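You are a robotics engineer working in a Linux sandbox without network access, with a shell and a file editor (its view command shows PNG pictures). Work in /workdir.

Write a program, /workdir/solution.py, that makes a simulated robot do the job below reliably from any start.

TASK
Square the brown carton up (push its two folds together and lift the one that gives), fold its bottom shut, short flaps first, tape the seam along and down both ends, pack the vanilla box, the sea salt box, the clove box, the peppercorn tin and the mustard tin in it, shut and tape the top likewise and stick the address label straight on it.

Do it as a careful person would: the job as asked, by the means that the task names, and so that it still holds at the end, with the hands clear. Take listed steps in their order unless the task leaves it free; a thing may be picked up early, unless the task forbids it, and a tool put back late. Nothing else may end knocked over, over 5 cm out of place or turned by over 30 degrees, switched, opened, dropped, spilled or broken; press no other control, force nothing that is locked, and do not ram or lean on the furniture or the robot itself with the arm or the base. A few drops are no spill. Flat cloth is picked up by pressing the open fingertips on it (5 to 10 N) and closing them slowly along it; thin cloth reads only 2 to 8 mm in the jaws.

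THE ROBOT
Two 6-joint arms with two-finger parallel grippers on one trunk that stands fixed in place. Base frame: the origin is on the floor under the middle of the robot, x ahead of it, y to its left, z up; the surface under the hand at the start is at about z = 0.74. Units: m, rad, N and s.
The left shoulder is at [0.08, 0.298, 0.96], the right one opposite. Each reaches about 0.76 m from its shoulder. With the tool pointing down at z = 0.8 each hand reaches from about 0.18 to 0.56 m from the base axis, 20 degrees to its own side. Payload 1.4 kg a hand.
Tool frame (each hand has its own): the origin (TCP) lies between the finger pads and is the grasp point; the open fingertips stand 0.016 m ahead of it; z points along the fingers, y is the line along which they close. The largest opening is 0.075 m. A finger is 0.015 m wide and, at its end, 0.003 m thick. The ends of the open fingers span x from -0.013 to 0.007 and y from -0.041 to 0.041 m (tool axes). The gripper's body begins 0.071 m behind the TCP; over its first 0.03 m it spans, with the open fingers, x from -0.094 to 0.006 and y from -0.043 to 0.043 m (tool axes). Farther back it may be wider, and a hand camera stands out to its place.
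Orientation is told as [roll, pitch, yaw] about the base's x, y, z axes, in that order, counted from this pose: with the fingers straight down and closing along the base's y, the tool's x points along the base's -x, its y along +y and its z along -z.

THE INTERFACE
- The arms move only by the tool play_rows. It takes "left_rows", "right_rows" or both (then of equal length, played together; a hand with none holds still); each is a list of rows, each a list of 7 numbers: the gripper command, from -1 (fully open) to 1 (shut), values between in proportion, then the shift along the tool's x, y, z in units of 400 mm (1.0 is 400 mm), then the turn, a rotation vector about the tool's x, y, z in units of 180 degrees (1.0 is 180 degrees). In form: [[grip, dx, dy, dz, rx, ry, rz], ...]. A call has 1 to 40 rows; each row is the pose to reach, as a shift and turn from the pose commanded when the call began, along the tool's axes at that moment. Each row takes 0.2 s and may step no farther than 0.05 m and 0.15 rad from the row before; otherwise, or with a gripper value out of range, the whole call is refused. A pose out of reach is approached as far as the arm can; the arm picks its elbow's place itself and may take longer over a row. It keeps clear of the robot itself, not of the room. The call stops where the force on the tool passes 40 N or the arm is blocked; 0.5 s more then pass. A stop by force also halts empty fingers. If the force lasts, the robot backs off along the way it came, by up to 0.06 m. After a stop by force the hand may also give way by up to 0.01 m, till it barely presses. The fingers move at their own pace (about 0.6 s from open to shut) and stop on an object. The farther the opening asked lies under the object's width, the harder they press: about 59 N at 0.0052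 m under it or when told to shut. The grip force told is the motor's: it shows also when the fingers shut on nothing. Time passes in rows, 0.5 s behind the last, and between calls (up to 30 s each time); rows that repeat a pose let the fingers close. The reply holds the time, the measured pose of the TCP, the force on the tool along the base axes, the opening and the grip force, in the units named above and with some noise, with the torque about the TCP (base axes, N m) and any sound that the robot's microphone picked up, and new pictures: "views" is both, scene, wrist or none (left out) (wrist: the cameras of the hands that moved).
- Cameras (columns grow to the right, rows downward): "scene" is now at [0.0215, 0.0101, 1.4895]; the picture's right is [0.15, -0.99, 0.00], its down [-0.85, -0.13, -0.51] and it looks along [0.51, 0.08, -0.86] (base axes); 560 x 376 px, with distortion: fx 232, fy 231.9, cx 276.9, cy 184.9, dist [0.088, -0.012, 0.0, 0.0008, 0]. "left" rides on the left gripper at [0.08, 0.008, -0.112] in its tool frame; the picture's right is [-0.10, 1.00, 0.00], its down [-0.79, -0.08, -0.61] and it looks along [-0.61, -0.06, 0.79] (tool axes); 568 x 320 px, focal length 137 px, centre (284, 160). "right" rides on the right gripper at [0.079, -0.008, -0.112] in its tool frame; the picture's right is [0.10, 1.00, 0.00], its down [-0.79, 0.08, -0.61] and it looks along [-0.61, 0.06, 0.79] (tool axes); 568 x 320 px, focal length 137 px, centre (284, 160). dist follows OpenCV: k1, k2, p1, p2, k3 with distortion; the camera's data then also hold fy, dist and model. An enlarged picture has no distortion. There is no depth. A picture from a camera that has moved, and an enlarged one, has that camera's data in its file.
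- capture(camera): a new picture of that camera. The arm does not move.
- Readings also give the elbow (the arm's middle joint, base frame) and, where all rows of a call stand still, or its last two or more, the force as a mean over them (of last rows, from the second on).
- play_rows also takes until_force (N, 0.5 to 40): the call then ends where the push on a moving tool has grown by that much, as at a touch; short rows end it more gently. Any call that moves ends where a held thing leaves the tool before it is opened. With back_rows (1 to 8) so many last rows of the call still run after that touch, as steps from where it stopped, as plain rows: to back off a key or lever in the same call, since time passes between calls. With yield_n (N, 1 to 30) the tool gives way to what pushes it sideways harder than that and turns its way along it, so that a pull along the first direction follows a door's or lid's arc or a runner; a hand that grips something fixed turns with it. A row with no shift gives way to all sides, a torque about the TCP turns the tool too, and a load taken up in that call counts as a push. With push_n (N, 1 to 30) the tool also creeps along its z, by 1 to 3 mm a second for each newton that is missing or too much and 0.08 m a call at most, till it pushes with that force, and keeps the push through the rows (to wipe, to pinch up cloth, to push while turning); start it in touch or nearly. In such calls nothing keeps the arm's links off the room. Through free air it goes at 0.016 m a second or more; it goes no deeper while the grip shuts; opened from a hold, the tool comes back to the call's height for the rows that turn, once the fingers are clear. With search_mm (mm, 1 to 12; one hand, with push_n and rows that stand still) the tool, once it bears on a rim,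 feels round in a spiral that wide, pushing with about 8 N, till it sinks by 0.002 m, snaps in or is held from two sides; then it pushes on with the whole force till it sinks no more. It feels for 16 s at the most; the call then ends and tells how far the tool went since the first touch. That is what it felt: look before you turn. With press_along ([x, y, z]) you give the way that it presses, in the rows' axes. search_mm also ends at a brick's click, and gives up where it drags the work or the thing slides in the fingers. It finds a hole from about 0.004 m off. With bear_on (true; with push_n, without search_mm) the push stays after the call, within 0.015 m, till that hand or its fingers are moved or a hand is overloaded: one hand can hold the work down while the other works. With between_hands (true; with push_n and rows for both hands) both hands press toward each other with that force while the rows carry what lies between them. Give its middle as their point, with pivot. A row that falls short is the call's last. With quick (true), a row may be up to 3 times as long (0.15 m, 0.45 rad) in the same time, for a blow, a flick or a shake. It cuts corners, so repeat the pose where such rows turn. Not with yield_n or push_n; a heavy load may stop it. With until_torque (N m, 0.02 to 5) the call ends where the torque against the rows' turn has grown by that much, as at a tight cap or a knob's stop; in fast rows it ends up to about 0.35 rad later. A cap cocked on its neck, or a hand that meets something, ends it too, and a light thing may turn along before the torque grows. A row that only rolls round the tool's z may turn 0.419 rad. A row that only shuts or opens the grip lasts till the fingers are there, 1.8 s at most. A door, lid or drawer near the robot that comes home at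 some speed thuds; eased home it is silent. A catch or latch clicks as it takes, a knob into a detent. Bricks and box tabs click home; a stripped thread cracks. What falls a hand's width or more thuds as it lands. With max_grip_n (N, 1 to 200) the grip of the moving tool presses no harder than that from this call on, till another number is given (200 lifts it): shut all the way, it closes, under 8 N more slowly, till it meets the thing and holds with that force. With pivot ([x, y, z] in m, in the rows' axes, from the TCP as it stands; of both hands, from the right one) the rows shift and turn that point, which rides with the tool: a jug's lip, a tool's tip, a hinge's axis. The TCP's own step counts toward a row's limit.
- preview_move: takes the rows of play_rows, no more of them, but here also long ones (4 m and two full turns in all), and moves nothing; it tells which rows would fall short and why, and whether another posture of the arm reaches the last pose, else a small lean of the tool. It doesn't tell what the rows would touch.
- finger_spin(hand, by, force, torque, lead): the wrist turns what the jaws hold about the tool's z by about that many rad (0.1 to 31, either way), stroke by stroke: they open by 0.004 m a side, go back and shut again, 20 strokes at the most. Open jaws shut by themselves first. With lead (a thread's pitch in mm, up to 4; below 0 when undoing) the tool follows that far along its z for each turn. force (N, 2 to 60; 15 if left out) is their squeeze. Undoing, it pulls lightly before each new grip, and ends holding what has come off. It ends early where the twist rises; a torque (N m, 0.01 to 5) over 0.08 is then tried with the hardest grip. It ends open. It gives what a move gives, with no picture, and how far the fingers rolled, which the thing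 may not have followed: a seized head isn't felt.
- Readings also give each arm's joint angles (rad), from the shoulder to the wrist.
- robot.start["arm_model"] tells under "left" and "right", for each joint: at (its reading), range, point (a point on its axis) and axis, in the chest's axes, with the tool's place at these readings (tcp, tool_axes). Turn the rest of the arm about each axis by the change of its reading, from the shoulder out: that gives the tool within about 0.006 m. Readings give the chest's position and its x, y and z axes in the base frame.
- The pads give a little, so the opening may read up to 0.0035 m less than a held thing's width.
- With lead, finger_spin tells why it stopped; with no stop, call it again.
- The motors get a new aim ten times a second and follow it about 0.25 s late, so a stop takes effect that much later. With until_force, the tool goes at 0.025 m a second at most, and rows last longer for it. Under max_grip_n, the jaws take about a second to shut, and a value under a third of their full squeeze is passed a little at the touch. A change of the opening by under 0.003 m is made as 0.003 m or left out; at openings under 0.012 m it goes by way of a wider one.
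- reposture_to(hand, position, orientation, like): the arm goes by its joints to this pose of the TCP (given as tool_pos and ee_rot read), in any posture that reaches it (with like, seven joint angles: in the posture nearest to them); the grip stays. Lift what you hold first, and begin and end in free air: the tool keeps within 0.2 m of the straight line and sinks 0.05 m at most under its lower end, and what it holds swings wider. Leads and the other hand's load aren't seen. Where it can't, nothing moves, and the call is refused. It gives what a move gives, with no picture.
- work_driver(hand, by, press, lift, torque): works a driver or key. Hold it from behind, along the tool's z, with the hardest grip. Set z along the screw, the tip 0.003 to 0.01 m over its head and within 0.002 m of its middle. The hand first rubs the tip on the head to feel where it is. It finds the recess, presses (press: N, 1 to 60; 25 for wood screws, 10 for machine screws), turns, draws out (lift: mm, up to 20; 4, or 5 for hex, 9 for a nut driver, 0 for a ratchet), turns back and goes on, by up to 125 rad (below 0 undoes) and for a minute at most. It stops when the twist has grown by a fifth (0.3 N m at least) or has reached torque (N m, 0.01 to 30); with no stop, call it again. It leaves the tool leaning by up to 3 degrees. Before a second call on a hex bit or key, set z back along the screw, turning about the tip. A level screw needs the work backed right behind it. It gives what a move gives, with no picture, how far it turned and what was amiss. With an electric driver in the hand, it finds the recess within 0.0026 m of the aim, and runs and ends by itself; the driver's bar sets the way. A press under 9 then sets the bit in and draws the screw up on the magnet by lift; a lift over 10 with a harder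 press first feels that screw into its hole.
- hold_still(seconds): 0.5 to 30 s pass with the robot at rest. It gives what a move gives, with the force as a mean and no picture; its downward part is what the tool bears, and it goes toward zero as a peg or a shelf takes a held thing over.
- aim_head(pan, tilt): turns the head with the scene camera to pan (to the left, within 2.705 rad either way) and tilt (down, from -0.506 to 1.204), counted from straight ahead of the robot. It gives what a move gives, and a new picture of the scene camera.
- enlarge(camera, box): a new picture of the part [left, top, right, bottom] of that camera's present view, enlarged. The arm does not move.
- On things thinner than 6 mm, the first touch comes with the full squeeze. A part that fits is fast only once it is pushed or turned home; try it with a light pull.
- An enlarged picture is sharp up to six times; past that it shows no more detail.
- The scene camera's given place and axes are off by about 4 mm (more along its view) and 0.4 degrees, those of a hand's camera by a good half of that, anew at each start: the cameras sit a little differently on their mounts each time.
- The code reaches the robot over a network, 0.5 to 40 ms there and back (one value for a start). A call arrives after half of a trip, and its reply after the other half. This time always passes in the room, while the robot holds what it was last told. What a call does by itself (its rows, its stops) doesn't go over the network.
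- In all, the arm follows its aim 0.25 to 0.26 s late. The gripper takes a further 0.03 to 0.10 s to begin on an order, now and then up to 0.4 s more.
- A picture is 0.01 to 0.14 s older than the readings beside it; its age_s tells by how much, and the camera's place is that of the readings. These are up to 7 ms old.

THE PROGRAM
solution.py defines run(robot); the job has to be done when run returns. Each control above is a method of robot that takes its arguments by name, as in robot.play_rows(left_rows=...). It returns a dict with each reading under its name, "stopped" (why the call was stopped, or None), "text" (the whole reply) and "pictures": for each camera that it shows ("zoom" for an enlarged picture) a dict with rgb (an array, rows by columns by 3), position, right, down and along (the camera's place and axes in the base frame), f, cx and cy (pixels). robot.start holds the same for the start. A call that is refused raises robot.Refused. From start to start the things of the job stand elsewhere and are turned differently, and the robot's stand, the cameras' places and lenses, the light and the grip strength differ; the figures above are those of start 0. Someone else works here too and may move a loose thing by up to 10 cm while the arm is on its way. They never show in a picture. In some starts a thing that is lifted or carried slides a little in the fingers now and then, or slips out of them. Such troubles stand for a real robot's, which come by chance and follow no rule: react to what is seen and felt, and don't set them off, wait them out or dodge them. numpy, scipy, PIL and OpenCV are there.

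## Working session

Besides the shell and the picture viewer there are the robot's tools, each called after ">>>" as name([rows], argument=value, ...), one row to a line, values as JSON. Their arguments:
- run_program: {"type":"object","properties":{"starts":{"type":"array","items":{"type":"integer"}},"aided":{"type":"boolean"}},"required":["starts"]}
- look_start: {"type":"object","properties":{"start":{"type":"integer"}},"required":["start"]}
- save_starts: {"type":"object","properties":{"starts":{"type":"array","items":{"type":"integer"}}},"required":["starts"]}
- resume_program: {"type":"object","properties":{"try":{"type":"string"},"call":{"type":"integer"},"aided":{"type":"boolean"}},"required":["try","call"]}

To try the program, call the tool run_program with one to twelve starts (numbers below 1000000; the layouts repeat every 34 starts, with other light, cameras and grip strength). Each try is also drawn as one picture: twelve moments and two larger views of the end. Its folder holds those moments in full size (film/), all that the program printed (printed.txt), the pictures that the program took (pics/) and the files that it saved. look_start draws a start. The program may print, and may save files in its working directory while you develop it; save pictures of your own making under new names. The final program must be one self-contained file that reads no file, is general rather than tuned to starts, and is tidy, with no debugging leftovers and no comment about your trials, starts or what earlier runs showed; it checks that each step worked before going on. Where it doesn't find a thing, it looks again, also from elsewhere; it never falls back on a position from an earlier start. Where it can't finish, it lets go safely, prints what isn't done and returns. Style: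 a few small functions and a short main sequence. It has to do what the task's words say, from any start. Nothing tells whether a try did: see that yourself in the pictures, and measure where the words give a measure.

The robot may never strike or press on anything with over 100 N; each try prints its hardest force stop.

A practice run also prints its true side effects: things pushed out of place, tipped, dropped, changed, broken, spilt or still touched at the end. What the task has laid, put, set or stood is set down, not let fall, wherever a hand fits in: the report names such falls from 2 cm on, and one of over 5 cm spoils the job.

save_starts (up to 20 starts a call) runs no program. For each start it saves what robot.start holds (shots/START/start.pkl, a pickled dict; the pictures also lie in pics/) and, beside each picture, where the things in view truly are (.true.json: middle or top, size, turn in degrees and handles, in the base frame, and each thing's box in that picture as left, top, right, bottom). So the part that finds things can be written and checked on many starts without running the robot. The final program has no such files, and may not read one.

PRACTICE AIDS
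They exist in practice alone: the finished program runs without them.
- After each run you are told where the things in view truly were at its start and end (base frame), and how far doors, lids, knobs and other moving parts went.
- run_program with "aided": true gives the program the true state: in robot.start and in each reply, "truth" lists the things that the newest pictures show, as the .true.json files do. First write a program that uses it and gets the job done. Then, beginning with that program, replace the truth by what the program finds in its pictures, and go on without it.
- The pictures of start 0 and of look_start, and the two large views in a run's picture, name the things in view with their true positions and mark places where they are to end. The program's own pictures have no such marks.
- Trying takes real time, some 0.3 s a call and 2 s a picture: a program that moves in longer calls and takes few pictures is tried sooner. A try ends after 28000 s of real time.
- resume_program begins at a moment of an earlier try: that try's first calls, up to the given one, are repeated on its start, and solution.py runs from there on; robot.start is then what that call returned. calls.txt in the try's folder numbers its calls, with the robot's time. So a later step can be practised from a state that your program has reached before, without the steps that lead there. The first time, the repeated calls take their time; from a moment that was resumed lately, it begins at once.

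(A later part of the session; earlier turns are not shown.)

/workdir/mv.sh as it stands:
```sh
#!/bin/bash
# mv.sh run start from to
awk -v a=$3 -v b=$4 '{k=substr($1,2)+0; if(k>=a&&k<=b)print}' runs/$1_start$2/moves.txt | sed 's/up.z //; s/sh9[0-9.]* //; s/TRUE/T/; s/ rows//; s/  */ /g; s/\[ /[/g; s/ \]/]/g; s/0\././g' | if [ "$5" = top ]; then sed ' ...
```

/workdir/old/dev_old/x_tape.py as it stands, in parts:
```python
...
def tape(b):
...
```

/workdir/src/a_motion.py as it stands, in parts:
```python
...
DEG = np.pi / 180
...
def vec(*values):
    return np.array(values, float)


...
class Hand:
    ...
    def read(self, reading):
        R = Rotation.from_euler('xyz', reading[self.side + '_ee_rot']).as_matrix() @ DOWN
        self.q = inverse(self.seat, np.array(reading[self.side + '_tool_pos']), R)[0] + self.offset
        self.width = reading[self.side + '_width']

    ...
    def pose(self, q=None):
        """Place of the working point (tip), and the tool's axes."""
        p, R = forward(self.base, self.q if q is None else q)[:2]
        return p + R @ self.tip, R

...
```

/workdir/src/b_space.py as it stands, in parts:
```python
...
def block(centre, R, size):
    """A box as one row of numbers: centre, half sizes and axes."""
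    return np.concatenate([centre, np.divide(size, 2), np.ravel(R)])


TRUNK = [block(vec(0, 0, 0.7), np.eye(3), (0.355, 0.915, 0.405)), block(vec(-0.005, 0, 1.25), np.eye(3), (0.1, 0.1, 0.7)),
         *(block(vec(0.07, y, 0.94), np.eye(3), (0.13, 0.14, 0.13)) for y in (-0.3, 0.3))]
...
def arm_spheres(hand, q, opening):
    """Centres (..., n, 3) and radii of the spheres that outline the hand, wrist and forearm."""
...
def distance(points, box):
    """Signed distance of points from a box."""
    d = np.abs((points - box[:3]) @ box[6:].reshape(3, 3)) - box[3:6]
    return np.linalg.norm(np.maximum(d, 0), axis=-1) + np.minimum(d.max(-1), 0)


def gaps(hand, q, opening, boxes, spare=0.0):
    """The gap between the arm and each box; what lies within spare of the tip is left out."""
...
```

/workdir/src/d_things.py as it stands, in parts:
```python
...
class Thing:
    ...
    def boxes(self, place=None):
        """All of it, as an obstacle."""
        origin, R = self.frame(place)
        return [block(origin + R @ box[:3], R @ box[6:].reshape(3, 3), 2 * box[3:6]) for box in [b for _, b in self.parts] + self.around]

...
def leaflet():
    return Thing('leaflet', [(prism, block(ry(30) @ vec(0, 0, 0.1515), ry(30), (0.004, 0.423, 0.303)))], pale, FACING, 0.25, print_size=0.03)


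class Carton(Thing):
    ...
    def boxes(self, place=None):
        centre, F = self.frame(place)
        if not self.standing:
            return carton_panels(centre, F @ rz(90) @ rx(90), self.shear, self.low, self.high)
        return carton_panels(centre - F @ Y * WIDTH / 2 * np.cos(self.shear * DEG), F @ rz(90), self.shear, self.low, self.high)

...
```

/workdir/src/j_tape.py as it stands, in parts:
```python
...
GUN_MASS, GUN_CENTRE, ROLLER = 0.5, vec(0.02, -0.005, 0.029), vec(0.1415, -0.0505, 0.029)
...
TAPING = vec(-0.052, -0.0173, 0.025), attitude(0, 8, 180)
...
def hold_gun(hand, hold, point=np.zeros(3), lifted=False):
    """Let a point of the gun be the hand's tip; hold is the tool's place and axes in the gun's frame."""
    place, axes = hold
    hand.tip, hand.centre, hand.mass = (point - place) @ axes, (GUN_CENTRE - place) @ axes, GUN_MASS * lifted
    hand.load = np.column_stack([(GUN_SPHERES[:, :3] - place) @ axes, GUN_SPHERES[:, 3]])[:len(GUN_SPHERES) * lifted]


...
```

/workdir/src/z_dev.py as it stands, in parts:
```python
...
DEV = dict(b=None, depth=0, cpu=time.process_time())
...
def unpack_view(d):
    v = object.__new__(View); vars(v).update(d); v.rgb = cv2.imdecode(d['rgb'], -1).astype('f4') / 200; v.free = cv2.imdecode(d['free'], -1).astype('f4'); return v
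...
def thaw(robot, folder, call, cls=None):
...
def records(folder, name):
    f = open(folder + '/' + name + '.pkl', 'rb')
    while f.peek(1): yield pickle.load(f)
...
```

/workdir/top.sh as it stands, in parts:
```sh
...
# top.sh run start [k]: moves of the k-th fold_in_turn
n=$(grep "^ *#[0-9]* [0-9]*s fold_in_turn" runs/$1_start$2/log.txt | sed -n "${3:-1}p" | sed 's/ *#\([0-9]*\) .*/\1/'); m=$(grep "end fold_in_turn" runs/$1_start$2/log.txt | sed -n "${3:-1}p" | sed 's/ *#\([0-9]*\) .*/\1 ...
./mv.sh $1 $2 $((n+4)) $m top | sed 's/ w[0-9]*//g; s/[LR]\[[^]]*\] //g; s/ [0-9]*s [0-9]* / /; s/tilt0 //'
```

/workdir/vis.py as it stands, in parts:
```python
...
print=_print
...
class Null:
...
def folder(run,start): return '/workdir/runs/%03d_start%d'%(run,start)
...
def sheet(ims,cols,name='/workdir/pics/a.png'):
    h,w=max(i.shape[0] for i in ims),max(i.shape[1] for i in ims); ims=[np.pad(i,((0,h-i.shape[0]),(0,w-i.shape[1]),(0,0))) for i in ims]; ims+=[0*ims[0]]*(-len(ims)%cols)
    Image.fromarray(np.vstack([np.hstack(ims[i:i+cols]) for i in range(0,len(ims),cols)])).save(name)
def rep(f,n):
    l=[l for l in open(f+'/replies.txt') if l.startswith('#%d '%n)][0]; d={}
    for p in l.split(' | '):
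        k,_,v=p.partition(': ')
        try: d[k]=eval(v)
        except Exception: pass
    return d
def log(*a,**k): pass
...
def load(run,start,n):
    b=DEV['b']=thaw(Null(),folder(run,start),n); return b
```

View /workdir/pics/a.png

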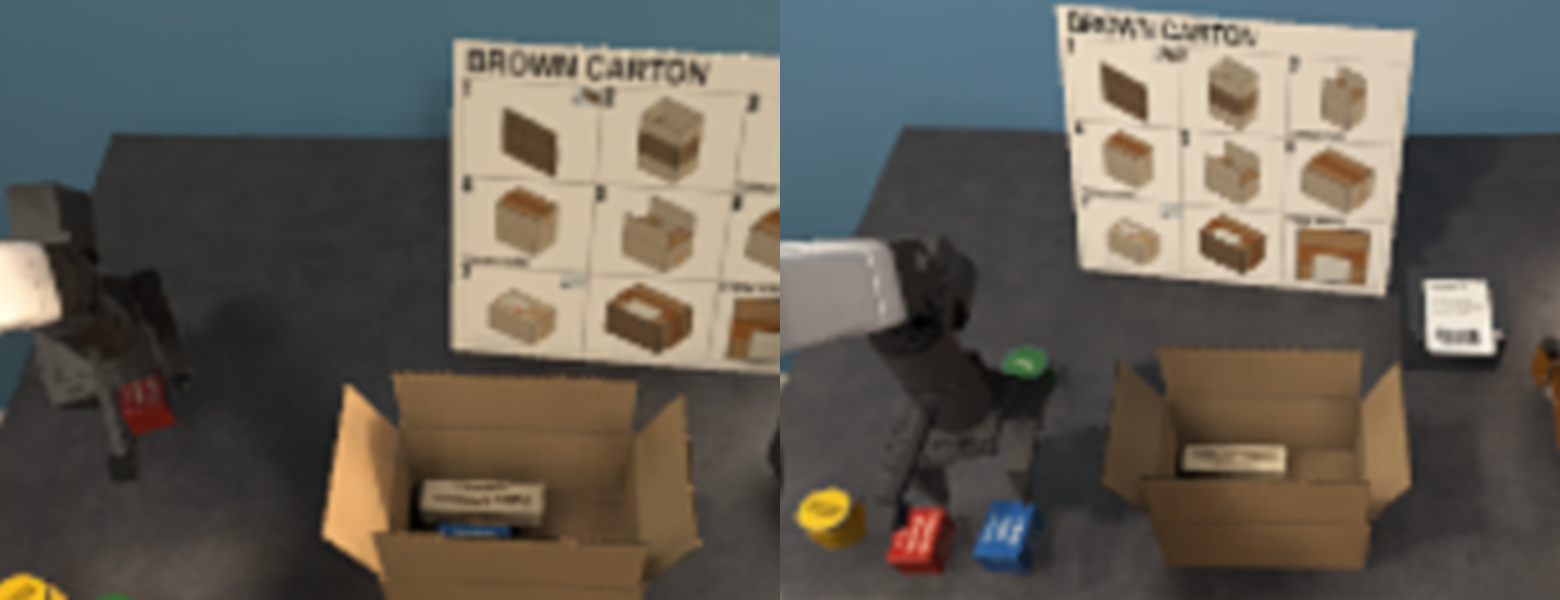

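```bash
cd /workdir; sed -n '1,135p' src/h_carton.py; tail -22 runs/057_start39/log.txt | cut -c1-230
```

```text
# ---------------------------------------------------------------- moving and squaring the carton

FINGERTIP = vec(0.004, 0, 0.016)
AT_FOLD = {'left': (vec(0.004, -0.003, 0.016), rx(-33) @ attitude(0, 15), SHUT), 'right': (vec(0.004, 0.0075, 0.016), rx(38) @ attitude(0, 15), 0.009)}
FLAT_RIM = np.vstack([grid(np.linspace(-0.126, 0.126, 13), (-0.255, 0.105), [0]), grid((-0.126, 0.126), np.linspace(-0.255, 0.105, 19), [0])])


def fixtures(bench):
    """What has to stay where it is, as obstacles."""
    return bench.boxes(bench.carton, *bench.items)


def choose_site(bench):
    """Choose where the carton is worked on, in easy reach and clear of the feeder, the leaflet and the table's edge."""
    spots = grid(np.arange(0.39, 0.47, 0.005), np.arange(-0.02, 0.13, 0.005), [0.8])
    room = np.min([distance(spots, box) for box in fixtures(bench)[1:]], 0)
    score = np.minimum(room - 0.24, 0) + np.minimum(bench.inside(spots) - 0.11, 0) - 0.3 * np.linalg.norm(spots[:, :2] - (0.425, 0), axis=1)
    bench.site = vec(*spots[score.argmax(), :2], 0)


def site_zone(bench):
    return upright(bench.site[0] + 0.015, bench.site[1], (0.36, 0.4, 0.1), TABLE)


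def fold(angle):
    """Where the right fold is when the carton has opened by an angle, from the middle of the wall that it lies on."""
    return vec(0, -LENGTH / 2 - WIDTH * np.cos(angle * DEG), 0.002 + WIDTH * np.sin(angle * DEG))


def flat_room(bench, places):
    """The gap that the flat carton leaves to the fixtures at some places."""
    rims = (places * vec(1, 1, 0) + (TABLE + 0.005) * Z)[..., None, :] + FLAT_RIM @ np.swapaxes(rz(places[..., 2]), -1, -2)
    return np.min([distance(rims, box).min(-1) for box in fixtures(bench)[1:]], 0)


def rate_squaring(bench, places):
    """How good some places of the flat carton are for squaring it; under zero they will not do."""
    origins, frames = places * vec(1, 1, 0) + TABLE * Z, rz(places[:, 2])
    scores = [100 * flat_room(bench, places), 100 * bench.inside(origins + frames @ fold(0)) - 3, 100 * bench.inside(origins) - 7]
    for hand, path in zip(bench.hands, ([vec(0, 0.117, 0.002)], [fold(2) - 0.012 * Y, fold(45), fold(90), fold(135)])):
        hand.tip, axes, opening = AT_FOLD[hand.side]
        tips = origins[:, None] + np.array(path) @ np.swapaxes(frames, 1, 2)
        scores.append(rate(hand, tips, (frames @ axes)[:, None], opening, fixtures(bench)[1:]) - 2.0)
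    lifting = bench.right.solve(origins + frames @ vec(-0.018, -0.12, 0.118), frames @ ry(-68) @ attitude(90, 52, 180))[1]
    return np.min(scores + [10 * lifting], 0)


def slide_path(start, via, goal):
    """Places of the flat carton on the way from start by via to goal; its middle moves in straight lines."""
    middle = lambda place, sign: place + sign * apply(rz(place[..., 2]), WIDTH / 2 * Y)
    t = np.linspace(0, 1, 7)[:, None]
    a, b, c = (middle(place, -1)[..., None, :] for place in np.broadcast_arrays(start, via, goal))
    return middle(np.concatenate([a + t * (b - a), b + t[1:] * (c - b)], -2), 1)


def plan_slide(bench):
    """The way of the flat carton to a place where it can be squared, as a list of places."""
    start = bench.carton.place
    places = np.vstack([start, grid(np.arange(0.36, 0.51, 0.02), np.arange(-0.04, 0.25, 0.02), range(-30, 31, 10))])
    effort = np.linalg.norm((places - start) * vec(1, 1, 0.002), axis=1) + np.linalg.norm((places - bench.site) * vec(1, 1, 0.003), axis=1)
    goal = places[(np.minimum(rate_squaring(bench, places), 1.2) - 3 * effort + 0.3 * (places == start).all(1)).argmax()]
    detours = grid(np.arange(-0.09, 0.1, 0.03), np.arange(-0.09, 0.1, 0.03), vec(-0.4, 0, 0.4) * (goal - start)[2])
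    paths = slide_path(start, slide_path(start, start, goal)[9] + detours, goal)
    room = np.minimum(flat_room(bench, paths), np.minimum(0.012, flat_room(bench, start) + np.linspace(0, 0.04, 13)))
    support = bench.inside(paths - apply(rz(paths[..., 2]), WIDTH / 2 * Y)).min(1)
    return paths[(room.sum(1) + np.minimum(support - 0.07, 0) - 0.05 * np.linalg.norm(detours * vec(1, 1, 0.001), axis=1)).argmax()]


def squaring_zone(bench):
    """Where the flat carton and the hands will pass, as boxes."""
    path = plan_slide(bench)
    flat = lambda place, y, size: block(vec(*place[:2], TABLE) + rz(place[2]) @ (y * Y), rz(place[2]), size)
    return [flat(place, -0.075, (0.27, 0.38, 0.1)) for place in path[1:]] + [flat(path[-1], 0.06, (0.28, 0.24, 0.1)), site_zone(bench)]


def slide(bench, path):
    """Slide the flat carton along some places with a fingertip of each hand."""
    middles = path * vec(1, 1, 0) - apply(rz(path[:, 2]), WIDTH / 2 * Y) + (TABLE + 0.008) * Z
    turns, back = rz(path[:, 2] - path[:, 2].mean()), np.clip(0.43 - middles[:, 0].mean(), -0.03, 0.03)
    routes = {}
    for hand in bench.hands:
        hand.tip = FINGERTIP
        points = [way(p, attitude(-45 * hand.sign, 30), push=-6 * Z) for p in middles + turns @ vec(back, 0.095 * hand.sign, 0)]
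        routes[hand] = suited(hand, points, SHUT, bench.boxes(bench.carton)[1:] + [beyond(hand, middles[:, 1].mean())], range(-75, 76, 15), range(-24, 9, 8))
    bench.approach({hand: way(route[0]['p'] + 0.04 * Z, route[0]['R'], opening=SHUT) for hand, route in routes.items()})
    bench.move({hand: [way(route[0]['p']), dict(route[0], rows=3)] for hand, route in routes.items()}, 0.06)
    bench.track({hand: route[1:] + route[-1:] for hand, route in routes.items()}, 6.0, np.diag([1.0, 1, 0]))
    bench.move({hand: [way(hand.pose()[0], push=np.zeros(3)), way(hand.pose()[0] + 0.06 * Z)] for hand in routes}, 0.08)


def lay_out(bench):
    """Bring the flat carton to where both hands get at its folds."""
    for _ in range(8):
        carton = bench.see_carton(0.5, 0.01)
        path = plan_slide(bench)
        if np.linalg.norm((path[-1] - carton.place) * vec(1, 1, 0.002)) < 0.03 and rate_squaring(bench, carton.place[None])[0] > 0:
            return
        within = (np.abs(path - carton.place) < vec(0.15, 0.15, 36)).all(1)
        path = path[:max(2, within.cumprod().sum())]
        slide(bench, path[np.unique(np.linspace(0, len(path) - 1, 5).round().astype(int))])
        carton.place = path[-1]
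    raise Failed('the flat carton does not slide into place')


def on_table(carton, point):
    return carton.at(*point - (BOARD + WIDTH / 2) * Z)


def meet_folds(bench, start):
    """Set a fingertip behind the left fold and push the carton against it with another. Gives how far that one lies off its fold."""
    (left, right), carton = bench.hands, bench.carton
    F = carton.frame()[1]
    outside = {left: on_table(carton, vec(0.004, LENGTH / 2 + 0.008, 0.002)), right: on_table(carton, fold(start) + vec(0.004, -0.012, 0))}
    for hand in outside:
        hand.tip = AT_FOLD[hand.side][0]
    bench.approach({hand: way(outside[hand] + 0.025 * Z, F @ AT_FOLD[hand.side][1], opening=AT_FOLD[hand.side][2]) for hand in outside})
    bench.move({hand: way(outside[hand], push=-1.5 * Z * (hand is left or start < 8)) for hand in outside}, 0.05)
    raised = (right.pose()[0] - outside[right])[2] + 0.001
    carton.place = carton.place + F @ vec(0, (left.pose()[0] - outside[left]) @ F @ Y + 0.011, 0)
    end = on_table(carton, fold(start)) + raised * Z
    bench.move({right: [way(outside[right] + raised * Z, push=np.zeros(3)), way(end), way(push=F @ (4 * Y))]}, 0.03)
    bench.move({left: way(push=F @ vec(0, -6, -2)), right: way(push=F @ (6 * Y))})
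    return raised * Z + F @ Y * ((right.pose()[0] - end) @ F @ Y)


def open_tube(bench, start, force):
    """Push the folds together and lift the right one till the carton is square."""
    (left, right), carton = bench.hands, bench.carton
    offset, F = meet_folds(bench, start), carton.frame()[1]
    apart = lambda: np.linalg.norm(left.pose()[0] - right.pose()[0])
    chord = lambda angle: np.linalg.norm(fold(angle) - vec(0, LENGTH / 2, 0.002))

    def bend(angles, force):
  #108 249s REACH left hand out of reach, approached as far as the arm can: row 1 (row 1: the arm would meet the robot's body; short by 0.
  #108 249s FAILED let_go a hand is out of reach
  #108 249s end let_go TRUE[0.372 0.19  0.819] y21.6 up+y tilt0 sh86.7 bot 0,0,0,? top 0,0,0,?
 #108 249s Trying again: a hand is out of reach
 #108 249s let_go False
  #109 250s REACH left hand out of reach, approached as far as the arm can: row 1 (row 1: the arm would meet the robot's body; short by 0.
  #109 250s FAILED let_go a hand is out of reach
  #109 250s end let_go TRUE[0.372 0.19  0.819] y21.6 up+y tilt0 sh86.7 bot 0,0,0,? top 0,0,0,?
 #109 250s Trying again: a hand is out of reach
 #109 250s let_go False
  #110 250s REACH left hand out of reach, approached as far as the arm can: row 1 (row 1: the arm would meet the robot's body; short by 0.
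  #110 250s FAILED let_go a hand is out of reach
  #110 250s end let_go TRUE[0.371 0.19  0.819] y21.6 up+y tilt0 sh86.6 bot 0,0,0,? top 0,0,0,?
 #110 250s FAILED square_carton a hand is out of reach
 #110 250s end square_carton TRUE[0.371 0.19  0.819] y21.6 up+y tilt0 sh86.6 bot 0,0,0,? top 0,0,0,?
#110 250s Stopped: a hand is out of reach. Not done: squaring the carton, shutting its bottom, taping its bottom, packing it, shutting its top, taping its top, putting the tape gun back, sticking the label on.
#110 250s let_go
 #111 251s REACH left hand out of reach, approached as far as the arm can: row 1 (row 1: the arm would meet the robot's body; short by 0.
 #111 251s FAILED let_go a hand is out of reach
 #111 251s end let_go TRUE[0.371 0.19  0.819] y21.6 up+y tilt0 sh86.6 bot 0,0,0,? top 0,0,0,?
#111 251s The hands are not clear: a hand is out of reach.
#111 251s END cpu 61 TRUE[0.371 0.19  0.819] y21.6 up+y tilt0 sh86.6 bot 0,0,0,? top 0,0,0,?
```

```bash
cd /workdir; sed -n '135,250p' src/h_carton.py; grep -n "REACH" runs/057_start39/log.txt | head -2 | cut -c1-60; grep -m1 -o "left hand out of reach.*" runs/057_start39/replies.txt | cut -c1-400; ./mv.sh 057 39 97 108 | cut -c1-150
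```

```text
    def bend(angles, force):
        pushes = [F @ rx(-angle) @ vec(0, np.interp(angle, [20, 40, 60], [force, min(force, 7), 3.5]), 1.5) for angle in angles]
        bench.move({right: [way(on_table(carton, fold(angle)) + offset, push=push) for angle, push in zip(angles, pushes)],
                    left: [way(push=-push * vec(1, 1, 0) - 2 * Z) for push in pushes]}, 0.05)

    slack = apart() - chord(start)
    if start < 40:
        bend([start + 3, *np.arange(start + 3, 44, 3), 44], force)
        if abs(apart() - chord(44) - slack) > 0.013:
            bend([30, 20, 10, 3], 3)
            raise Failed('the folds did not give')
    bend(np.arange(np.clip(start, 44, 86) + 4, 93, 4), force)


def square_up(bench, forces):
    """Open the carton and bend it well past square, so that it springs back to square."""
    (left, right), carton = bench.hands, bench.carton
    if bench.see_carton(25, 0.01 if carton.shear > 170 else 3).shear > 170:
        carton.shear = 178.0
        lay_out(bench)
    open_tube(bench, 180 - carton.shear, next(forces))
    F, carton.shear = carton.frame()[1], 88.0
    bench.move({left: [way(push=np.zeros(3)), way(on_table(carton, vec(-0.01, LENGTH / 2 + 0.03, 0.03)))]})
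    bench.park(left)
    press = lambda angle, force: way(on_table(carton, fold(angle)), push=force * F @ vec(0, 0.2 - np.cos(angle * DEG), -np.sin(angle * DEG)))
    bench.move({right: [press(angle, 4) for angle in range(96, 137, 4)]})
    bench.wait(30)
    bench.move({right: [press(angle, 1) for angle in range(130, 105, -4)]})
    bench.move({right: [way(on_table(carton, fold(100) + 0.012 * Z), push=np.zeros(3)), way(on_table(carton, fold(90) + vec(0, -0.07, 0.04)))]}, 0.05)
    if abs(bench.see_carton(25).shear - 90) > 8:
        raise Failed('the carton does not stay square')


def lifting_route(bench, hand, middles, frames):
    """Waypoints on which two fingertips go to an end wall, go along with the carton and leave it.
    Their pads grip only while the fingers stand within 40 degrees of square to the wall."""
    hand.tip, t = vec(0.005, 0, 0.016), np.clip(np.linspace(-1 / 3, 4 / 3, 11), 0, 1)
    near, up = (0.035, 0.018) if bench.carton.standing else (0.022, 0.038)
    away = np.outer([1] + [0] * 9 + [1], (0, 0.02 * hand.sign, 0.012))
    places = middles + frames @ vec(-near, 0.1085 * hand.sign, up) + away
    g = grid((15, 30, *range(40, 81, 5)), (26, 32, 38), (26, 32, 38, 48, 58)[:3 + 2 * bench.carton.braced()], (0, 8))
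    axes = frames @ ry(-g[:, :1] - g[:, 3:] * (t - 0.5)) @ attitude(-90 * hand.sign, 90 - g[:, 1:2] - t ** 3 * (g[:, 2:3] - g[:, 1:2]), 180)
    score = rate(hand, np.broadcast_to(places, axes.shape[:-1]), axes, 0.05, bench.boxes(bench.carton)) - (((g - (55, 32, 32, 0)) / (50, 40, 16, 10)) ** 2).sum(1)
    return [way(p, R, push=-9 * hand.sign * frame @ Y) for p, R, frame in zip(places, axes[score.argmax()], frames)]


def lift_to_site(bench, after, angle):
    """Take the carton between both hands by its ends, turn its near side up by an angle and set it down as it is to be after."""
    carton, t = bench.carton, np.linspace(0, 1, 7)
    (start, F), end = carton.frame(), after.frame()[0]
    frames = np.array([F] * 2 + list(rz((1 - t) * carton.place[2]) @ ry(angle * t)) + [ry(angle)] * 2)
    lowest = ((np.vstack(carton.solids()).reshape(-1, 3) - start) @ F @ frames[2:-2, 2].T).min(0)
    middles = np.array([start] * 2 + [vec(*(start + k * (end - start))[:2], TABLE + 0.02 - z) for k, z in zip(t, lowest)] + [end] * 2)
    routes = {hand: lifting_route(bench, hand, middles, frames) for hand in bench.hands}
    bench.approach({hand: dict(route[0], opening=0.05) for hand, route in routes.items()})
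    bench.move({hand: [way(route[1]['p']), dict(route[1], rows=3)] for hand, route in routes.items()}, 0.05)
    if abs(np.linalg.norm(bench.left.pose()[0] - bench.right.pose()[0]) - 0.217) > 0.018:
        raise Failed('the hands did not get the carton between them')
    bench.move({hand: route[2:-2] for hand, route in routes.items()}, 0.1)
    before = carton.but(place=after.place)
    vars(carton).update(vars(after))
    bench.move({hand: [route[-2], way(push=route[-2]['push'] - Z, rows=2), way(push=np.zeros(3)), way(route[-1]['p'])] for hand, route in routes.items()}, 0.05)
    try:
        bench.see_carton()
    except Failed:
        vars(carton).update(vars(before))
        raise


def roll_over(bench, standing):
    """Turn the carton's near side up, so that it stands if it lay and lies if it stood."""
    carton = bench.see_carton()
    if (np.abs(carton.place - bench.site) > vec(0.025, 0.035, 10)).any():
        lift_to_site(bench, carton.but(place=bench.site), 0)
    if carton.standing != standing:
        low, high = (carton.low, carton.high) if carton.standing else (np.where(carton.high > 60, 90.0, 0.0), np.zeros(4))
        lift_to_site(bench, carton.but(place=bench.site, standing=standing, low=low, high=high, shear=90.0), 90)


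def spin(bench, goal, sides):
    """Turn the standing carton on the table between fingertips, at its ends or at its long sides, where the open right hand keeps it in line."""
    carton, routes = bench.carton, {}
    start, above = carton.place, 0.02 if carton.low.min() < 60 else 0.03
    for hand in bench.hands:
        hand.tip, points, lining = FINGERTIP, [], sides and hand is bench.right
        for t, gap in [(0, 0.025), *[(t, 0) for t in np.linspace(0, 1, 7)], (1, 0.025)]:
            place = start + t * (goal - start)
            (middle, F), yaw = carton.frame(place), place[2]
            out = hand.sign * F @ (X if sides else Y)
            if hand is bench.left:
                axes = attitude(-92 if sides else 0.9 * yaw - 90, 58)
            else:
                axes = attitude(yaw, 58) if sides else attitude(80 + 0.14 * yaw, 62, 0.35 * yaw)
            points.append(way(middle + out * ((WIDTH if sides else LENGTH) / 2 + BOARD + gap) + above * Z, axes, push=-(5 + 2 * sides) * out, opening=OPEN * lining))
        routes[hand] = suited(hand, points, OPEN * lining, bench.boxes(carton), [0] if lining else range(-20, 21, 10), range(-18, 13, 6))
    bench.approach({hand: route[0] for hand, route in routes.items()})
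    bench.move({hand: [way(route[1]['p']), dict(route[1], rows=3)] for hand, route in routes.items()}, 0.05)
    bench.move({hand: route[2:-1] for hand, route in routes.items()}, 0.08)
    carton.place = goal + vec(0, 0, (start - goal)[2] * (0 if sides else 0.2))
    bench.move({hand: [way(push=np.zeros(3)), way(route[-1]['p'])] for hand, route in routes.items()}, 0.05)


def steer(bench, goal):
    """Bring the standing carton to a place, and see it there."""
    for _ in range(6):
        now = bench.see_carton().place
        if (np.abs(now - goal) < vec(0.018, 0.018, 6)).all():
            return bench.carton
        sides = now[2] > (33 if goal[2] > 45 else 50)
        yaw = max(goal[2], 38) if sides else min(1.15 * goal[2] - 0.15 * now[2], 52)
        part = np.clip((yaw - now[2]) / (goal[2] - now[2]), 0, 1) if abs(goal[2] - now[2]) > 15 else 1
        spin(bench, vec(*(now + part * (goal - now))[:2], yaw), sides)
    raise Failed('the carton does not turn into place')
49:  #106 247s REACH left hand out of reach, approached as f
54:  #107 248s REACH left hand out of reach, approached as f
left hand out of reach, approached as far as the arm can: row 3 (row 3: the arm would meet the robot's body; short by 0.01 m and 0.0 rad) | right_tool_pos: [0.4093, 0.0939, 0.9076] | right_ee_rot: [0.694, -0.26, 0.249] | right_wrist_force: [-0.6, -1.7, 2.7] | right_torque: [0.03, 0.01, 0.04] | right_width: 0.0101 | right_finger_force: 0.8 | right_joint angles: [0.651, 0.745, 0.0, 1.255, 0.614, 1.0
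#98 228s 8 L[.339 .277 .765] e[1 0 -2] w0 R[.325 -.302 1.027] e[-1 -2 1] w0 F[1 0 2] F[1 1 2] T[.375 .173 .819] y24.1 up+y tilt0 sh178.0 bot 0,0,0,? 
#99 231s 14 L[.338 .277 .764] e[1 1 -3] w0 R[.499 -.073 .776] e[6 -3 1] w10 F[1 -1 2] F[-6 -1 1] T[.375 .173 .819] y24.1 up+y tilt0 sh178.0 bot 0,0,?,
#100 232s 2 L[.335 .276 .766] e[-2 0 -1] w0 R[.489 -.071 .771] e[-4 0 -4] w10 F[2 0 -2] F[6 0 -2] T[.375 .173 .819] y24.1 up+y tilt0 sh178.0 bot 0,0,0
#101 233s 3 L[.333 .277 .741] e[-5 1 -1] w0 R[.489 -.07 .75] e[-4 0 0] w10 F[0 -1 2] F[3 -1 3] T[.375 .173 .819] y24.1 up+y tilt0 sh178.0 bot 0,0,0,? 
#102 235s 8 L[.333 .278 .741] e[-5 2 -1] w0 R[.476 -.045 .752] e[-3 4 1] w10 F[-1 0 2] F[7 -2 -1] T[.37 .185 .819] y23.3 up+y tilt0 sh178.0 bot 0,0,0,
#103 236s 3 L[.333 .276 .741] e[-4 0 -1] w0 R[.473 -.044 .752] e[-6 4 1] w10 F[-4 3 2] F[1 -6 0] T[.37 .185 .819] y23.2 up+y tilt0 sh178.0 bot 0,0,0,?
#104 241s 19 L[.339 .28 .741] e[2 4 -1] w0 R[.459 -.018 .834] e[0 -14 -13] w10 F[-1 6 0] F[4 -8 3] T[.373 .187 .819] y21.1 up+y tilt0 sh144.7 bot 0,0,
#105 246s 24 L[.339 .281 .741] e[1 5 -1] w0 R[.414 .102 .897] e[1 4 4] w10 F[-1 1 2] F[-1 -3 4] T[.375 .186 .82] y21.9 up+y tilt1 sh84.7 bot 0,0,0,? 
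```

```bash
cd /workdir; grep -oh "hand out of reach[^|]*" runs/*/replies.txt | sed 's/[0-9]\.[0-9]*/x/g' | sort | uniq -c | sort -rn | head -12 | cut -c1-260; cat > t5.py <<'E'
from vis import *
f=folder(57,39); b=load(57,39,106); h=b.left
for n in (105,106,107):
    h.read(rep(f,n)); c,r=arm_spheres(h,h.q,0); 
    raw=[block(vec(0, 0, 0.7), np.eye(3), (0.34, 0.9, 0.39))]+TRUNK[1:]
    d=np.array([distance(c,bx)-r for bx in raw]); i,j=np.unravel_index(d.argmin(),d.shape); print(n,d.min(1),i,j,len(r),c[j],r[j], h.base-h.seat, h.offset/DEG)
    hh=copy.copy(h); hh.base=h.seat; c,r=arm_spheres(hh,h.q-h.offset,0); d=np.array([distance(c,bx)-r for bx in raw]); print('   as read',d.min(1))
E
python3 t5.py
```

```text
     13 hand out of reach, approached as far as the arm can: row 1 (row 1: the arm would meet the other arm; short by x m and x rad) 
     10 hand out of reach, approached as far as the arm can: row 1 (row 1: the arm would meet the robot's body; short by x m and x rad) 
      1 hand out of reach, approached as far as the arm can: row 33 (row 33: the arm would meet the robot's body; short by x m and x rad) 
      1 hand out of reach, approached as far as the arm can: row 3 (row 3: the arm would meet the robot's body; short by x m and x rad) 
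      1 hand out of reach, approached as far as the arm can: row 24 (row 24: the arm would meet the robot's body; short by x m and x rad) 
      1 hand out of reach, approached as far as the arm can: row 2 (row 2: the arm would meet the other arm; short by x m and x rad) 
      1 hand out of reach, approached as far as the arm can: row 18 (row 18: the arm would meet the robot's body; short by x m and x rad) 
      1 hand out of reach, approached as far as the arm can: row 14 (row 14: the arm would meet the robot's body; short by x m and x rad) 
      1 hand out of reach, approached as far as the arm can: row 14 (row 14: the arm would meet the other arm; short by x m and x rad) 
      1 hand out of reach, approached as far as the arm can: row 12 (row 12: the arm would meet the robot's body; short by x m and x rad) 
      1 hand out of reach, approached as far as the arm can: row 10 (row 10: the arm would meet the other arm; short by x m and x rad) 
105 [0.026 0.275 0.518 0.069] 0 106 115 [0.214 0.298 0.821] 0.018 [-0.003 -0.004 -0.   ] [-0.524 -0.57   0.485 -2.83  -2.562 -1.738]
   as read [0.023 0.282 0.522 0.073]
106 [0.004 0.259 0.531 0.046] 0 106 115 [0.192 0.316 0.845] 0.018 [-0.003 -0.004 -0.   ] [-0.524 -0.57   0.485 -2.83  -2.562 -1.738]
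   as read [0.002 0.266 0.535 0.043]
107 [0.004 0.26  0.532 0.046] 0 106 115 [0.192 0.316 0.845] 0.018 [-0.003 -0.004 -0.   ] [-0.524 -0.57   0.485 -2.83  -2.562 -1.738]
   as read [0.002 0.267 0.535 0.043]
```

```bash
cd /workdir; cat > t5.py <<'E'
from vis import *
ims=[]
for s in (58,59,34):
    f=folder(57,s); L=open(f+'/log.txt').read().splitlines()
    ns=[int(l.split()[0][1:]) for l in L if 'end tape_seam' in l]
    V_={n:v for n,v,*r in records(f,'cartons')}
    for n in ns: ims.append((np.clip(unpack_view(V_[n]).rgb,0,1)**.8*255).astype('u1'))
print([i.shape for i in ims]); sheet(ims,3)
E
python3 t5.py
```

```text
[(375, 560, 3), (375, 560, 3), (375, 560, 3), (375, 560, 3), (375, 560, 3), (375, 560, 3)]
```

View /workdir/pics/a.png

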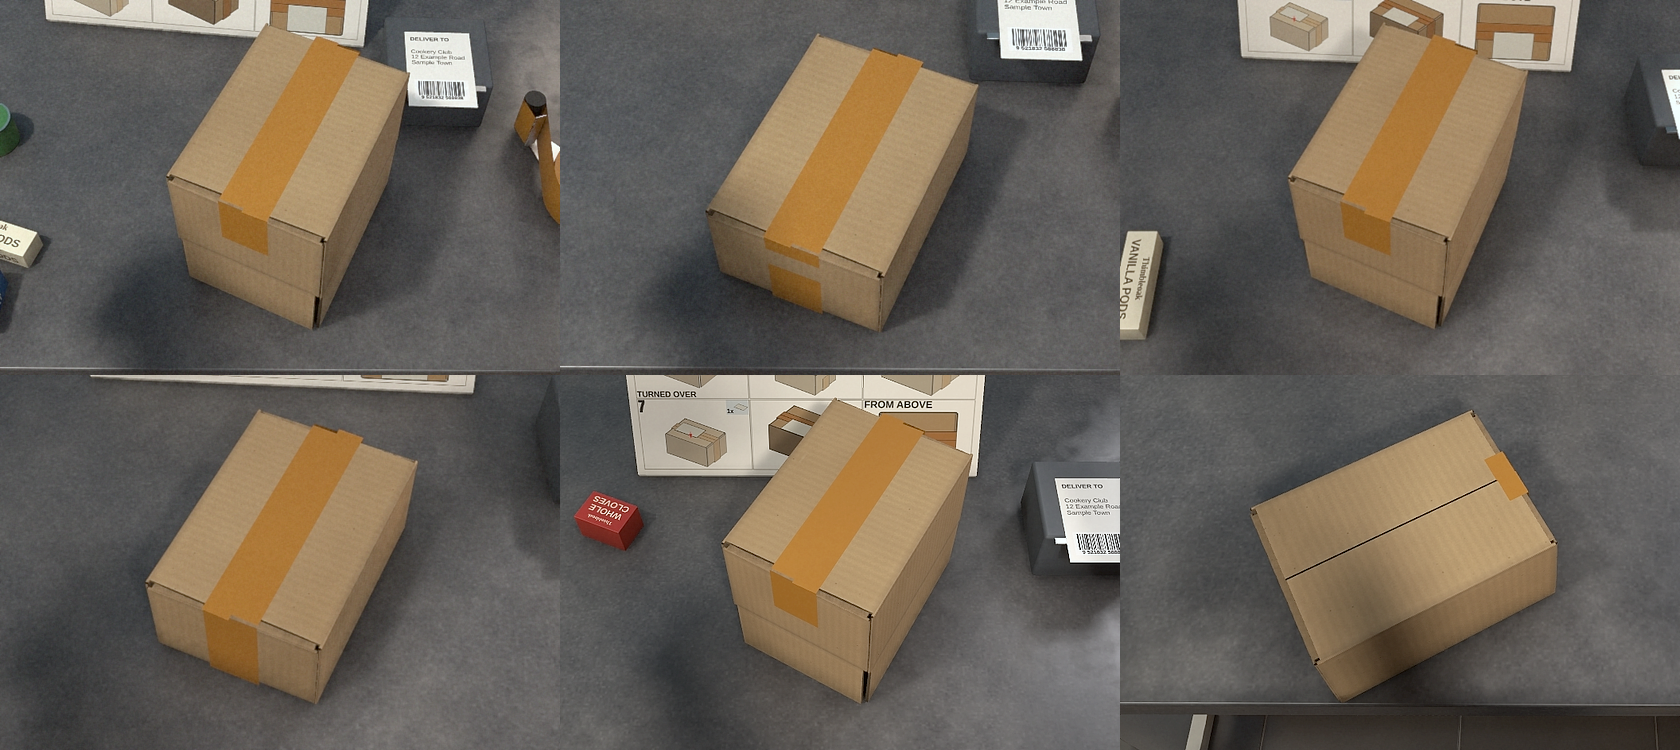

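```bash
cd /workdir; cat > tape.sh <<'E'
#!/bin/bash
# tape.sh run start k
n=$(grep "^ *#[0-9]* [0-9]*s start_strip" runs/$1_start$2/log.txt | sed -n "${3:-1}p" | sed 's/ *#\([0-9]*\) .*/\1/'); m=$(grep "end finish_strip" runs/$1_start$2/log.txt | sed 's/ *#\([0-9]*\) .*/\1/' | awk -v n=$n '$1>n' | head -1)
( ./mv.sh $1 $2 $((n+8)) $m | sed 's/ w[0-9]*//g; s/L\[[^]]*\] //g; s/ [0-9]*s [0-9]* / /; s/tilt0 //; s/bot.*//'; grep "heard" runs/$1_start$2/log.txt | sed 's/^ *//' | awk -v a=$n -v b=$m '{k=substr($1,2)+0; if(k>=a&&k<=b)print $1,"~",$4,$5,$6}' ) | sort -s -k1,1 | awk '{if($2=="~"){printf "   << %s %s %s",$3,$4,$5} else printf "\n%s",$0}'; echo
E
chmod +x tape.sh; ./tape.sh 057 58 1;./tape.sh 057 58 2; ./tape.sh 057 59 2; ./tape.sh 057 34 2 | head -8
```

```text
#187 e[-5 1 -5] R[.613 -.064 .957] e[0 2 8] F[-1 1 12] F[4 0 -2] T[.491 .003 .866] y63.6 
#188 e[-5 1 -5] R[.614 -.066 .946] e[2 0 -4] F[-2 2 13] F[-12 -2 -8] T[.491 .003 .866] y63.6 
#189 e[-5 1 -5] R[.589 -.052 .862] e[-6 5 -7] F[-2 1 14] F[9 -4 -5] T[.491 .003 .866] y63.6 
#190 e[-5 1 -5] R[.522 -.014 .929] e[16 -3 -2] F[-3 0 14] F[-2 0 0] T[.491 .003 .866] y63.6    << rip, rip, rip
#191 e[2 -2 2] R[.521 -.014 .93] e[16 -3 -2] F[3 -2 0] F[2 0 2] T[.491 .003 .866] y63.6 
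#192 e[3 2 2] R[.521 -.014 .93] e[15 -3 -2] F[3 0 1] F[2 0 2] T[.491 .003 .866] y63.7 
#193 e[0 0 -1] R[.521 -.014 .93] e[15 -3 -2] F[0 0 1] F[2 0 2] T[.491 .003 .866] y63.7 
#194 e[1 1 -3] R[.52 -.014 .93] e[15 -2 -2] F[2 1 15] F[2 0 2] T[.491 .003 .866] y63.7 
#195 e[1 0 -3] R[.371 .063 .907] e[1 5 -1] F[0 0 15] F[1 2 -1] T[.491 .003 .866] y63.7    << rip, rip, rip
#196 e[-21 -1 -3] R[.393 .04 .911] e[13 -12 3] F[0 -1 14] F[-5 4 -4] T[.501 -.004 .866] y66.0    << rip  
#197 e[-21 -1 -3] R[.394 .042 .88] e[14 -10 11] F[1 0 15] F[-7 4 -1] T[.501 -.004 .866] y66.0    << rip  
#198 e[-21 -1 -3] R[.396 .042 .877] e[15 -11 7] F[1 0 15] F[-7 4 -7] T[.501 -.004 .866] y66.0 
#199 e[-21 -1 -3] R[.397 .044 .877] e[17 -9 7] F[0 -1 14] F[-6 5 -5] T[.501 -.004 .866] y66.0    << snap  
#200 e[-5 -1 -2] R[.359 .068 .878] e[5 2 -1] F[-1 1 9] F[-1 0 -6] T[.501 -.004 .866] y66.1 
#201 e[-4 -1 -2] R[.584 -.052 1.001] e[7 -4 1] F[-1 0 10] F[-10 -2 -9] T[.501 -.004 .866] y66.1 

#510 e[-7 1 -6] R[.601 -.043 .854] e[-12 10 -22] F[0 -1 11] F[1 0 -2] T[.489 .01 .792] y65.9 
#511 e[-7 1 -6] R[.615 -.054 .872] e[2 -2 -5] F[0 -1 10] F[7 1 -4] T[.489 .01 .792] y65.9 
#512 e[-7 1 -6] R[.586 -.045 .795] e[-9 -1 -1] F[-2 1 11] F[8 -4 -5] T[.489 .01 .792] y65.9    << rip  
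#513 e[-7 1 -6] R[.505 -.005 .855] e[1 -2 -3] F[0 0 12] F[5 1 2] T[.489 .01 .792] y65.8    << rip, rip, rip
#514 e[4 -2 2] R[.504 -.005 .855] e[1 -2 -3] F[4 -3 -1] F[4 0 1] T[.489 .01 .792] y65.8 
#515 e[1 6 3] R[.504 -.005 .855] e[0 -2 -3] F[-5 -1 0] F[3 1 0] T[.489 .01 .792] y65.9 
#516 e[1 -1 0] R[.504 -.004 .855] e[0 -2 -3] F[2 0 1] F[4 0 2] T[.489 .01 .792] y65.9 
#517 e[-1 1 -5] R[.504 -.004 .855] e[0 -1 -3] F[-1 0 15] F[3 0 1] T[.489 .01 .792] y65.8 
#518 e[-1 1 -5] R[.349 .068 .837] e[-17 8 2] F[-1 0 14] F[0 -1 -1] T[.489 .011 .792] y65.9    << rip, rip, rip
#519 e[-23 -1 -5] R[.387 .034 .856] e[11 -21 21] F[1 0 18] F[-2 4 -5] T[.489 .01 .792] y65.9    << rip  
#520 e[-23 -1 -4] R[.413 .003 .856] e[37 -52 59] F[2 1 16] F[0 0 3] T[.489 .01 .792] y65.9    << snap  
#521 e[-6 -1 -3] R[.337 .082 .819] e[-12 15 12] F[-3 1 10] F[0 0 -8] T[.489 .01 .792] y65.9    << rip  
#522 e[-6 -1 -3] R[.582 -.032 .931] e[6 4 4] F[-2 0 10] F[-7 -2 -8] T[.489 .01 .792] y65.9    << snap  

#449 e[-4 5 -7] R[.612 -.065 .879] e[-1 4 2] F[-2 2 14] F[7 0 -3] T[.488 -.011 .792] y63.9 
#450 e[-4 5 -7] R[.614 -.069 .877] e[2 0 1] F[-2 2 14] F[2 0 -4] T[.488 -.011 .792] y63.9 
#451 e[-4 5 -7] R[.588 -.057 .792] e[-7 4 -5] F[-3 2 15] F[10 -4 -6] T[.488 -.011 .792] y63.9    << rip  
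#452 e[-4 5 -7] R[.522 -.02 .861] e[18 -4 3] F[-2 2 14] F[5 -1 3] T[.488 -.011 .792] y63.9    << snap, rip, rip,
#453 e[4 -1 1] R[.522 -.02 .861] e[17 -4 3] F[3 -2 -1] F[3 0 3] T[.487 -.011 .792] y64.0 
#454 e[6 4 2] R[.521 -.02 .862] e[17 -3 3] F[1 0 2] F[3 1 2] T[.488 -.011 .792] y63.9 
#455 e[-4 -1 -3] R[.521 -.02 .861] e[17 -3 3] F[-6 -1 2] F[2 0 3] T[.488 -.011 .792] y63.9 
#456 e[-1 1 -7] R[.521 -.02 .861] e[17 -3 3] F[2 0 15] F[4 1 3] T[.488 -.011 .792] y63.9 
#457 e[-1 1 -7] R[.368 .054 .836] e[1 4 2] F[1 0 14] F[1 -1 -1] T[.488 -.011 .792] y63.9    << rip, rip, rip
#458 e[-23 -1 -7] R[.382 .043 .837] e[4 -1 2] F[-1 -1 15] F[-8 6 -4] T[.488 -.011 .792] y63.9    << rip  
#459 e[-23 -1 -7] R[.382 .046 .804] e[4 1 8] F[0 -1 15] F[-9 4 1] T[.488 -.011 .792] y63.8    << rip  
#460 e[-23 -1 -7] R[.384 .046 .805] e[7 1 8] F[-1 -1 16] F[-6 3 -6] T[.488 -.011 .792] y63.8 
#461 e[-23 -1 -7] R[.386 .046 .805] e[8 2 8] F[0 -1 14] F[-11 0 -7] T[.488 -.011 .792] y63.8    << snap  
#462 e[-6 -2 -5] R[.356 .059 .808] e[4 2 2] F[0 0 10] F[-1 -1 -6] T[.488 -.011 .792] y63.8 
#463 e[-6 -2 -5] R[.58 -.055 .93] e[4 -3 3] F[0 0 10] F[-7 -1 -6] T[.488 -.011 .792] y63.8 

#595 e[-3 -1 -5] R[.593 -.075 .885] e[-4 3 8] F[1 -1 12] F[0 0 -1] T[.484 -.004 .792] y58.4 
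#596 e[-3 -1 -5] R[.599 -.076 .873] e[1 1 -4] F[1 0 11] F[2 0 -2] T[.484 -.004 .792] y58.4 
#597 e[-3 -1 -5] R[.557 -.055 .786] e[-23 12 -10] F[0 -1 11] F[8 -3 -4] T[.466 .006 .792] y58.4    << rip  
#598 e[-3 -1 -5] R[.538 -.07 .821] e[43 -55 -38] F[1 -1 11] F[9 -2 -3] T[.457 .012 .792] y57.0    << snap, rip, rip
#599 e[3 -3 1] R[.491 -.048 .81] e[-4 -33 -48] F[3 -2 -1] F[4 0 -5] T[.414 .041 .792] y52.6    << snap  
#600 e[3 2 -1] R[.491 -.047 .81] e[-4 -33 -48] F[-7 -1 1] F[4 -1 -4] T[.413 .041 .792] y52.6 
#601 e[1 1 0] R[.491 -.047 .81] e[-4 -33 -48] F[-2 0 0] F[5 0 -5] T[.413 .041 .792] y52.6 
```

```bash
cd /workdir; cat > t5.py <<'E'
from vis import *
ims=[]
for s in (59,58):
    f=folder(57,s); V_={n:v for n,v,*r in records(f,'cartons')}; ns=sorted(V_)
    for n in ns[-3:]: ims.append((np.clip(unpack_view(V_[n]).rgb,0,1)**.8*255).astype('u1'))
sheet(ims,3)
b=load(57,58,502) if 0 else None
f=folder(57,58); k,x=[(k,x) for k,name,x in records(f,'states') if name=='start_strip'][-1]
b=DEV['b']=thaw(Null(),f,x); h=b.right; hold_gun(h,TAPING,ROLLER,True); print(k,b.leaflet.place)
for n in (509,510,511):
    h.read(rep(f,n)); print(n,h.pose()[0],(gaps(h,h.q,.022,b.boxes(b.gun,*b.items))*1e3).round(), rep(f,n)['right_torque'])
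E
python3 t5.py; ./mv.sh 057 58 502 511 | sed 's/L\[[^]]*\] e\[[^]]*\] w[0-9]*//' | cut -c1-100; ls runs/057_start59/film runs/057_start59/pics | tail -12
```

```text
502 [ 0.818  0.107 -6.108]
509 [ 0.514 -0.104  0.886] [134. 228. 140. 145.  70. 167. 158.  99.  27. 126.  25.  39. 123.  29.  88.  91.] [0.05, -0.12, -0.05]
510 [ 0.601 -0.043  0.854] [104. 177.  47.  99.  13. 216. 176. 143.  54. 100.  11.   6.  95.   8.  77.  63.] [0.01, 0.14, 0.07]
511 [ 0.615 -0.054  0.872] [123. 176.  64. 122.  38. 236. 201. 164.  61. 121.  34.  31. 117.  34.  76.  63.] [-0.01, 0.14, 0.02]
#502 1222s 9  R[.331 -.304 1.057] e[11 6 17] w75 F[0 1 11] F[2 0 1] T[.489 .01 .792] y66.0 tilt0 bot
#503 1227s 22  R[.518 -.398 .818] e[-2 -18 8] w60 F[0 0 12] F[-6 3 0] T[.489 .01 .792] y65.9 tilt0 b
#504 1228s 2  R[.519 -.378 .808] e[-1 2 -2] w60 F[0 -1 12] F[-6 3 0] T[.489 .01 .792] y65.9 tilt0 bo
#506 1230s 5  R[.515 -.381 .74] e[-5 0 0] w60 F[1 0 11] F[-1 1 1] T[.489 .01 .792] y65.9 tilt0 bot 9
#507 1232s 5  R[.516 -.381 .74] e[-3 0 0] w22 F[0 -1 12] F[0 0 1] T[.489 .01 .792] y65.9 tilt0 bot 9
#508 1234s 9  R[.527 -.375 .857] e[8 5 -3] w22 F[-2 0 12] F[0 -1 -6] T[.489 .01 .792] y65.9 tilt0 bo
#510 1242s 32  R[.601 -.043 .854] e[-12 10 -22] w22 F[0 -1 11] F[1 0 -2] T[.489 .01 .792] y65.9 tilt
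#511 1243s 2  R[.615 -.054 .872] e[2 -2 -5] w22 F[0 -1 10] F[7 1 -4] T[.489 .01 .792] y65.9 tilt0 bo
533_right.json
533_right.png
535_zoom.json
535_zoom.png
539_right.json
539_right.png
546_zoom.json
546_zoom.png
556_zoom.json
556_zoom.png
557_zoom.json
557_zoom.png
```

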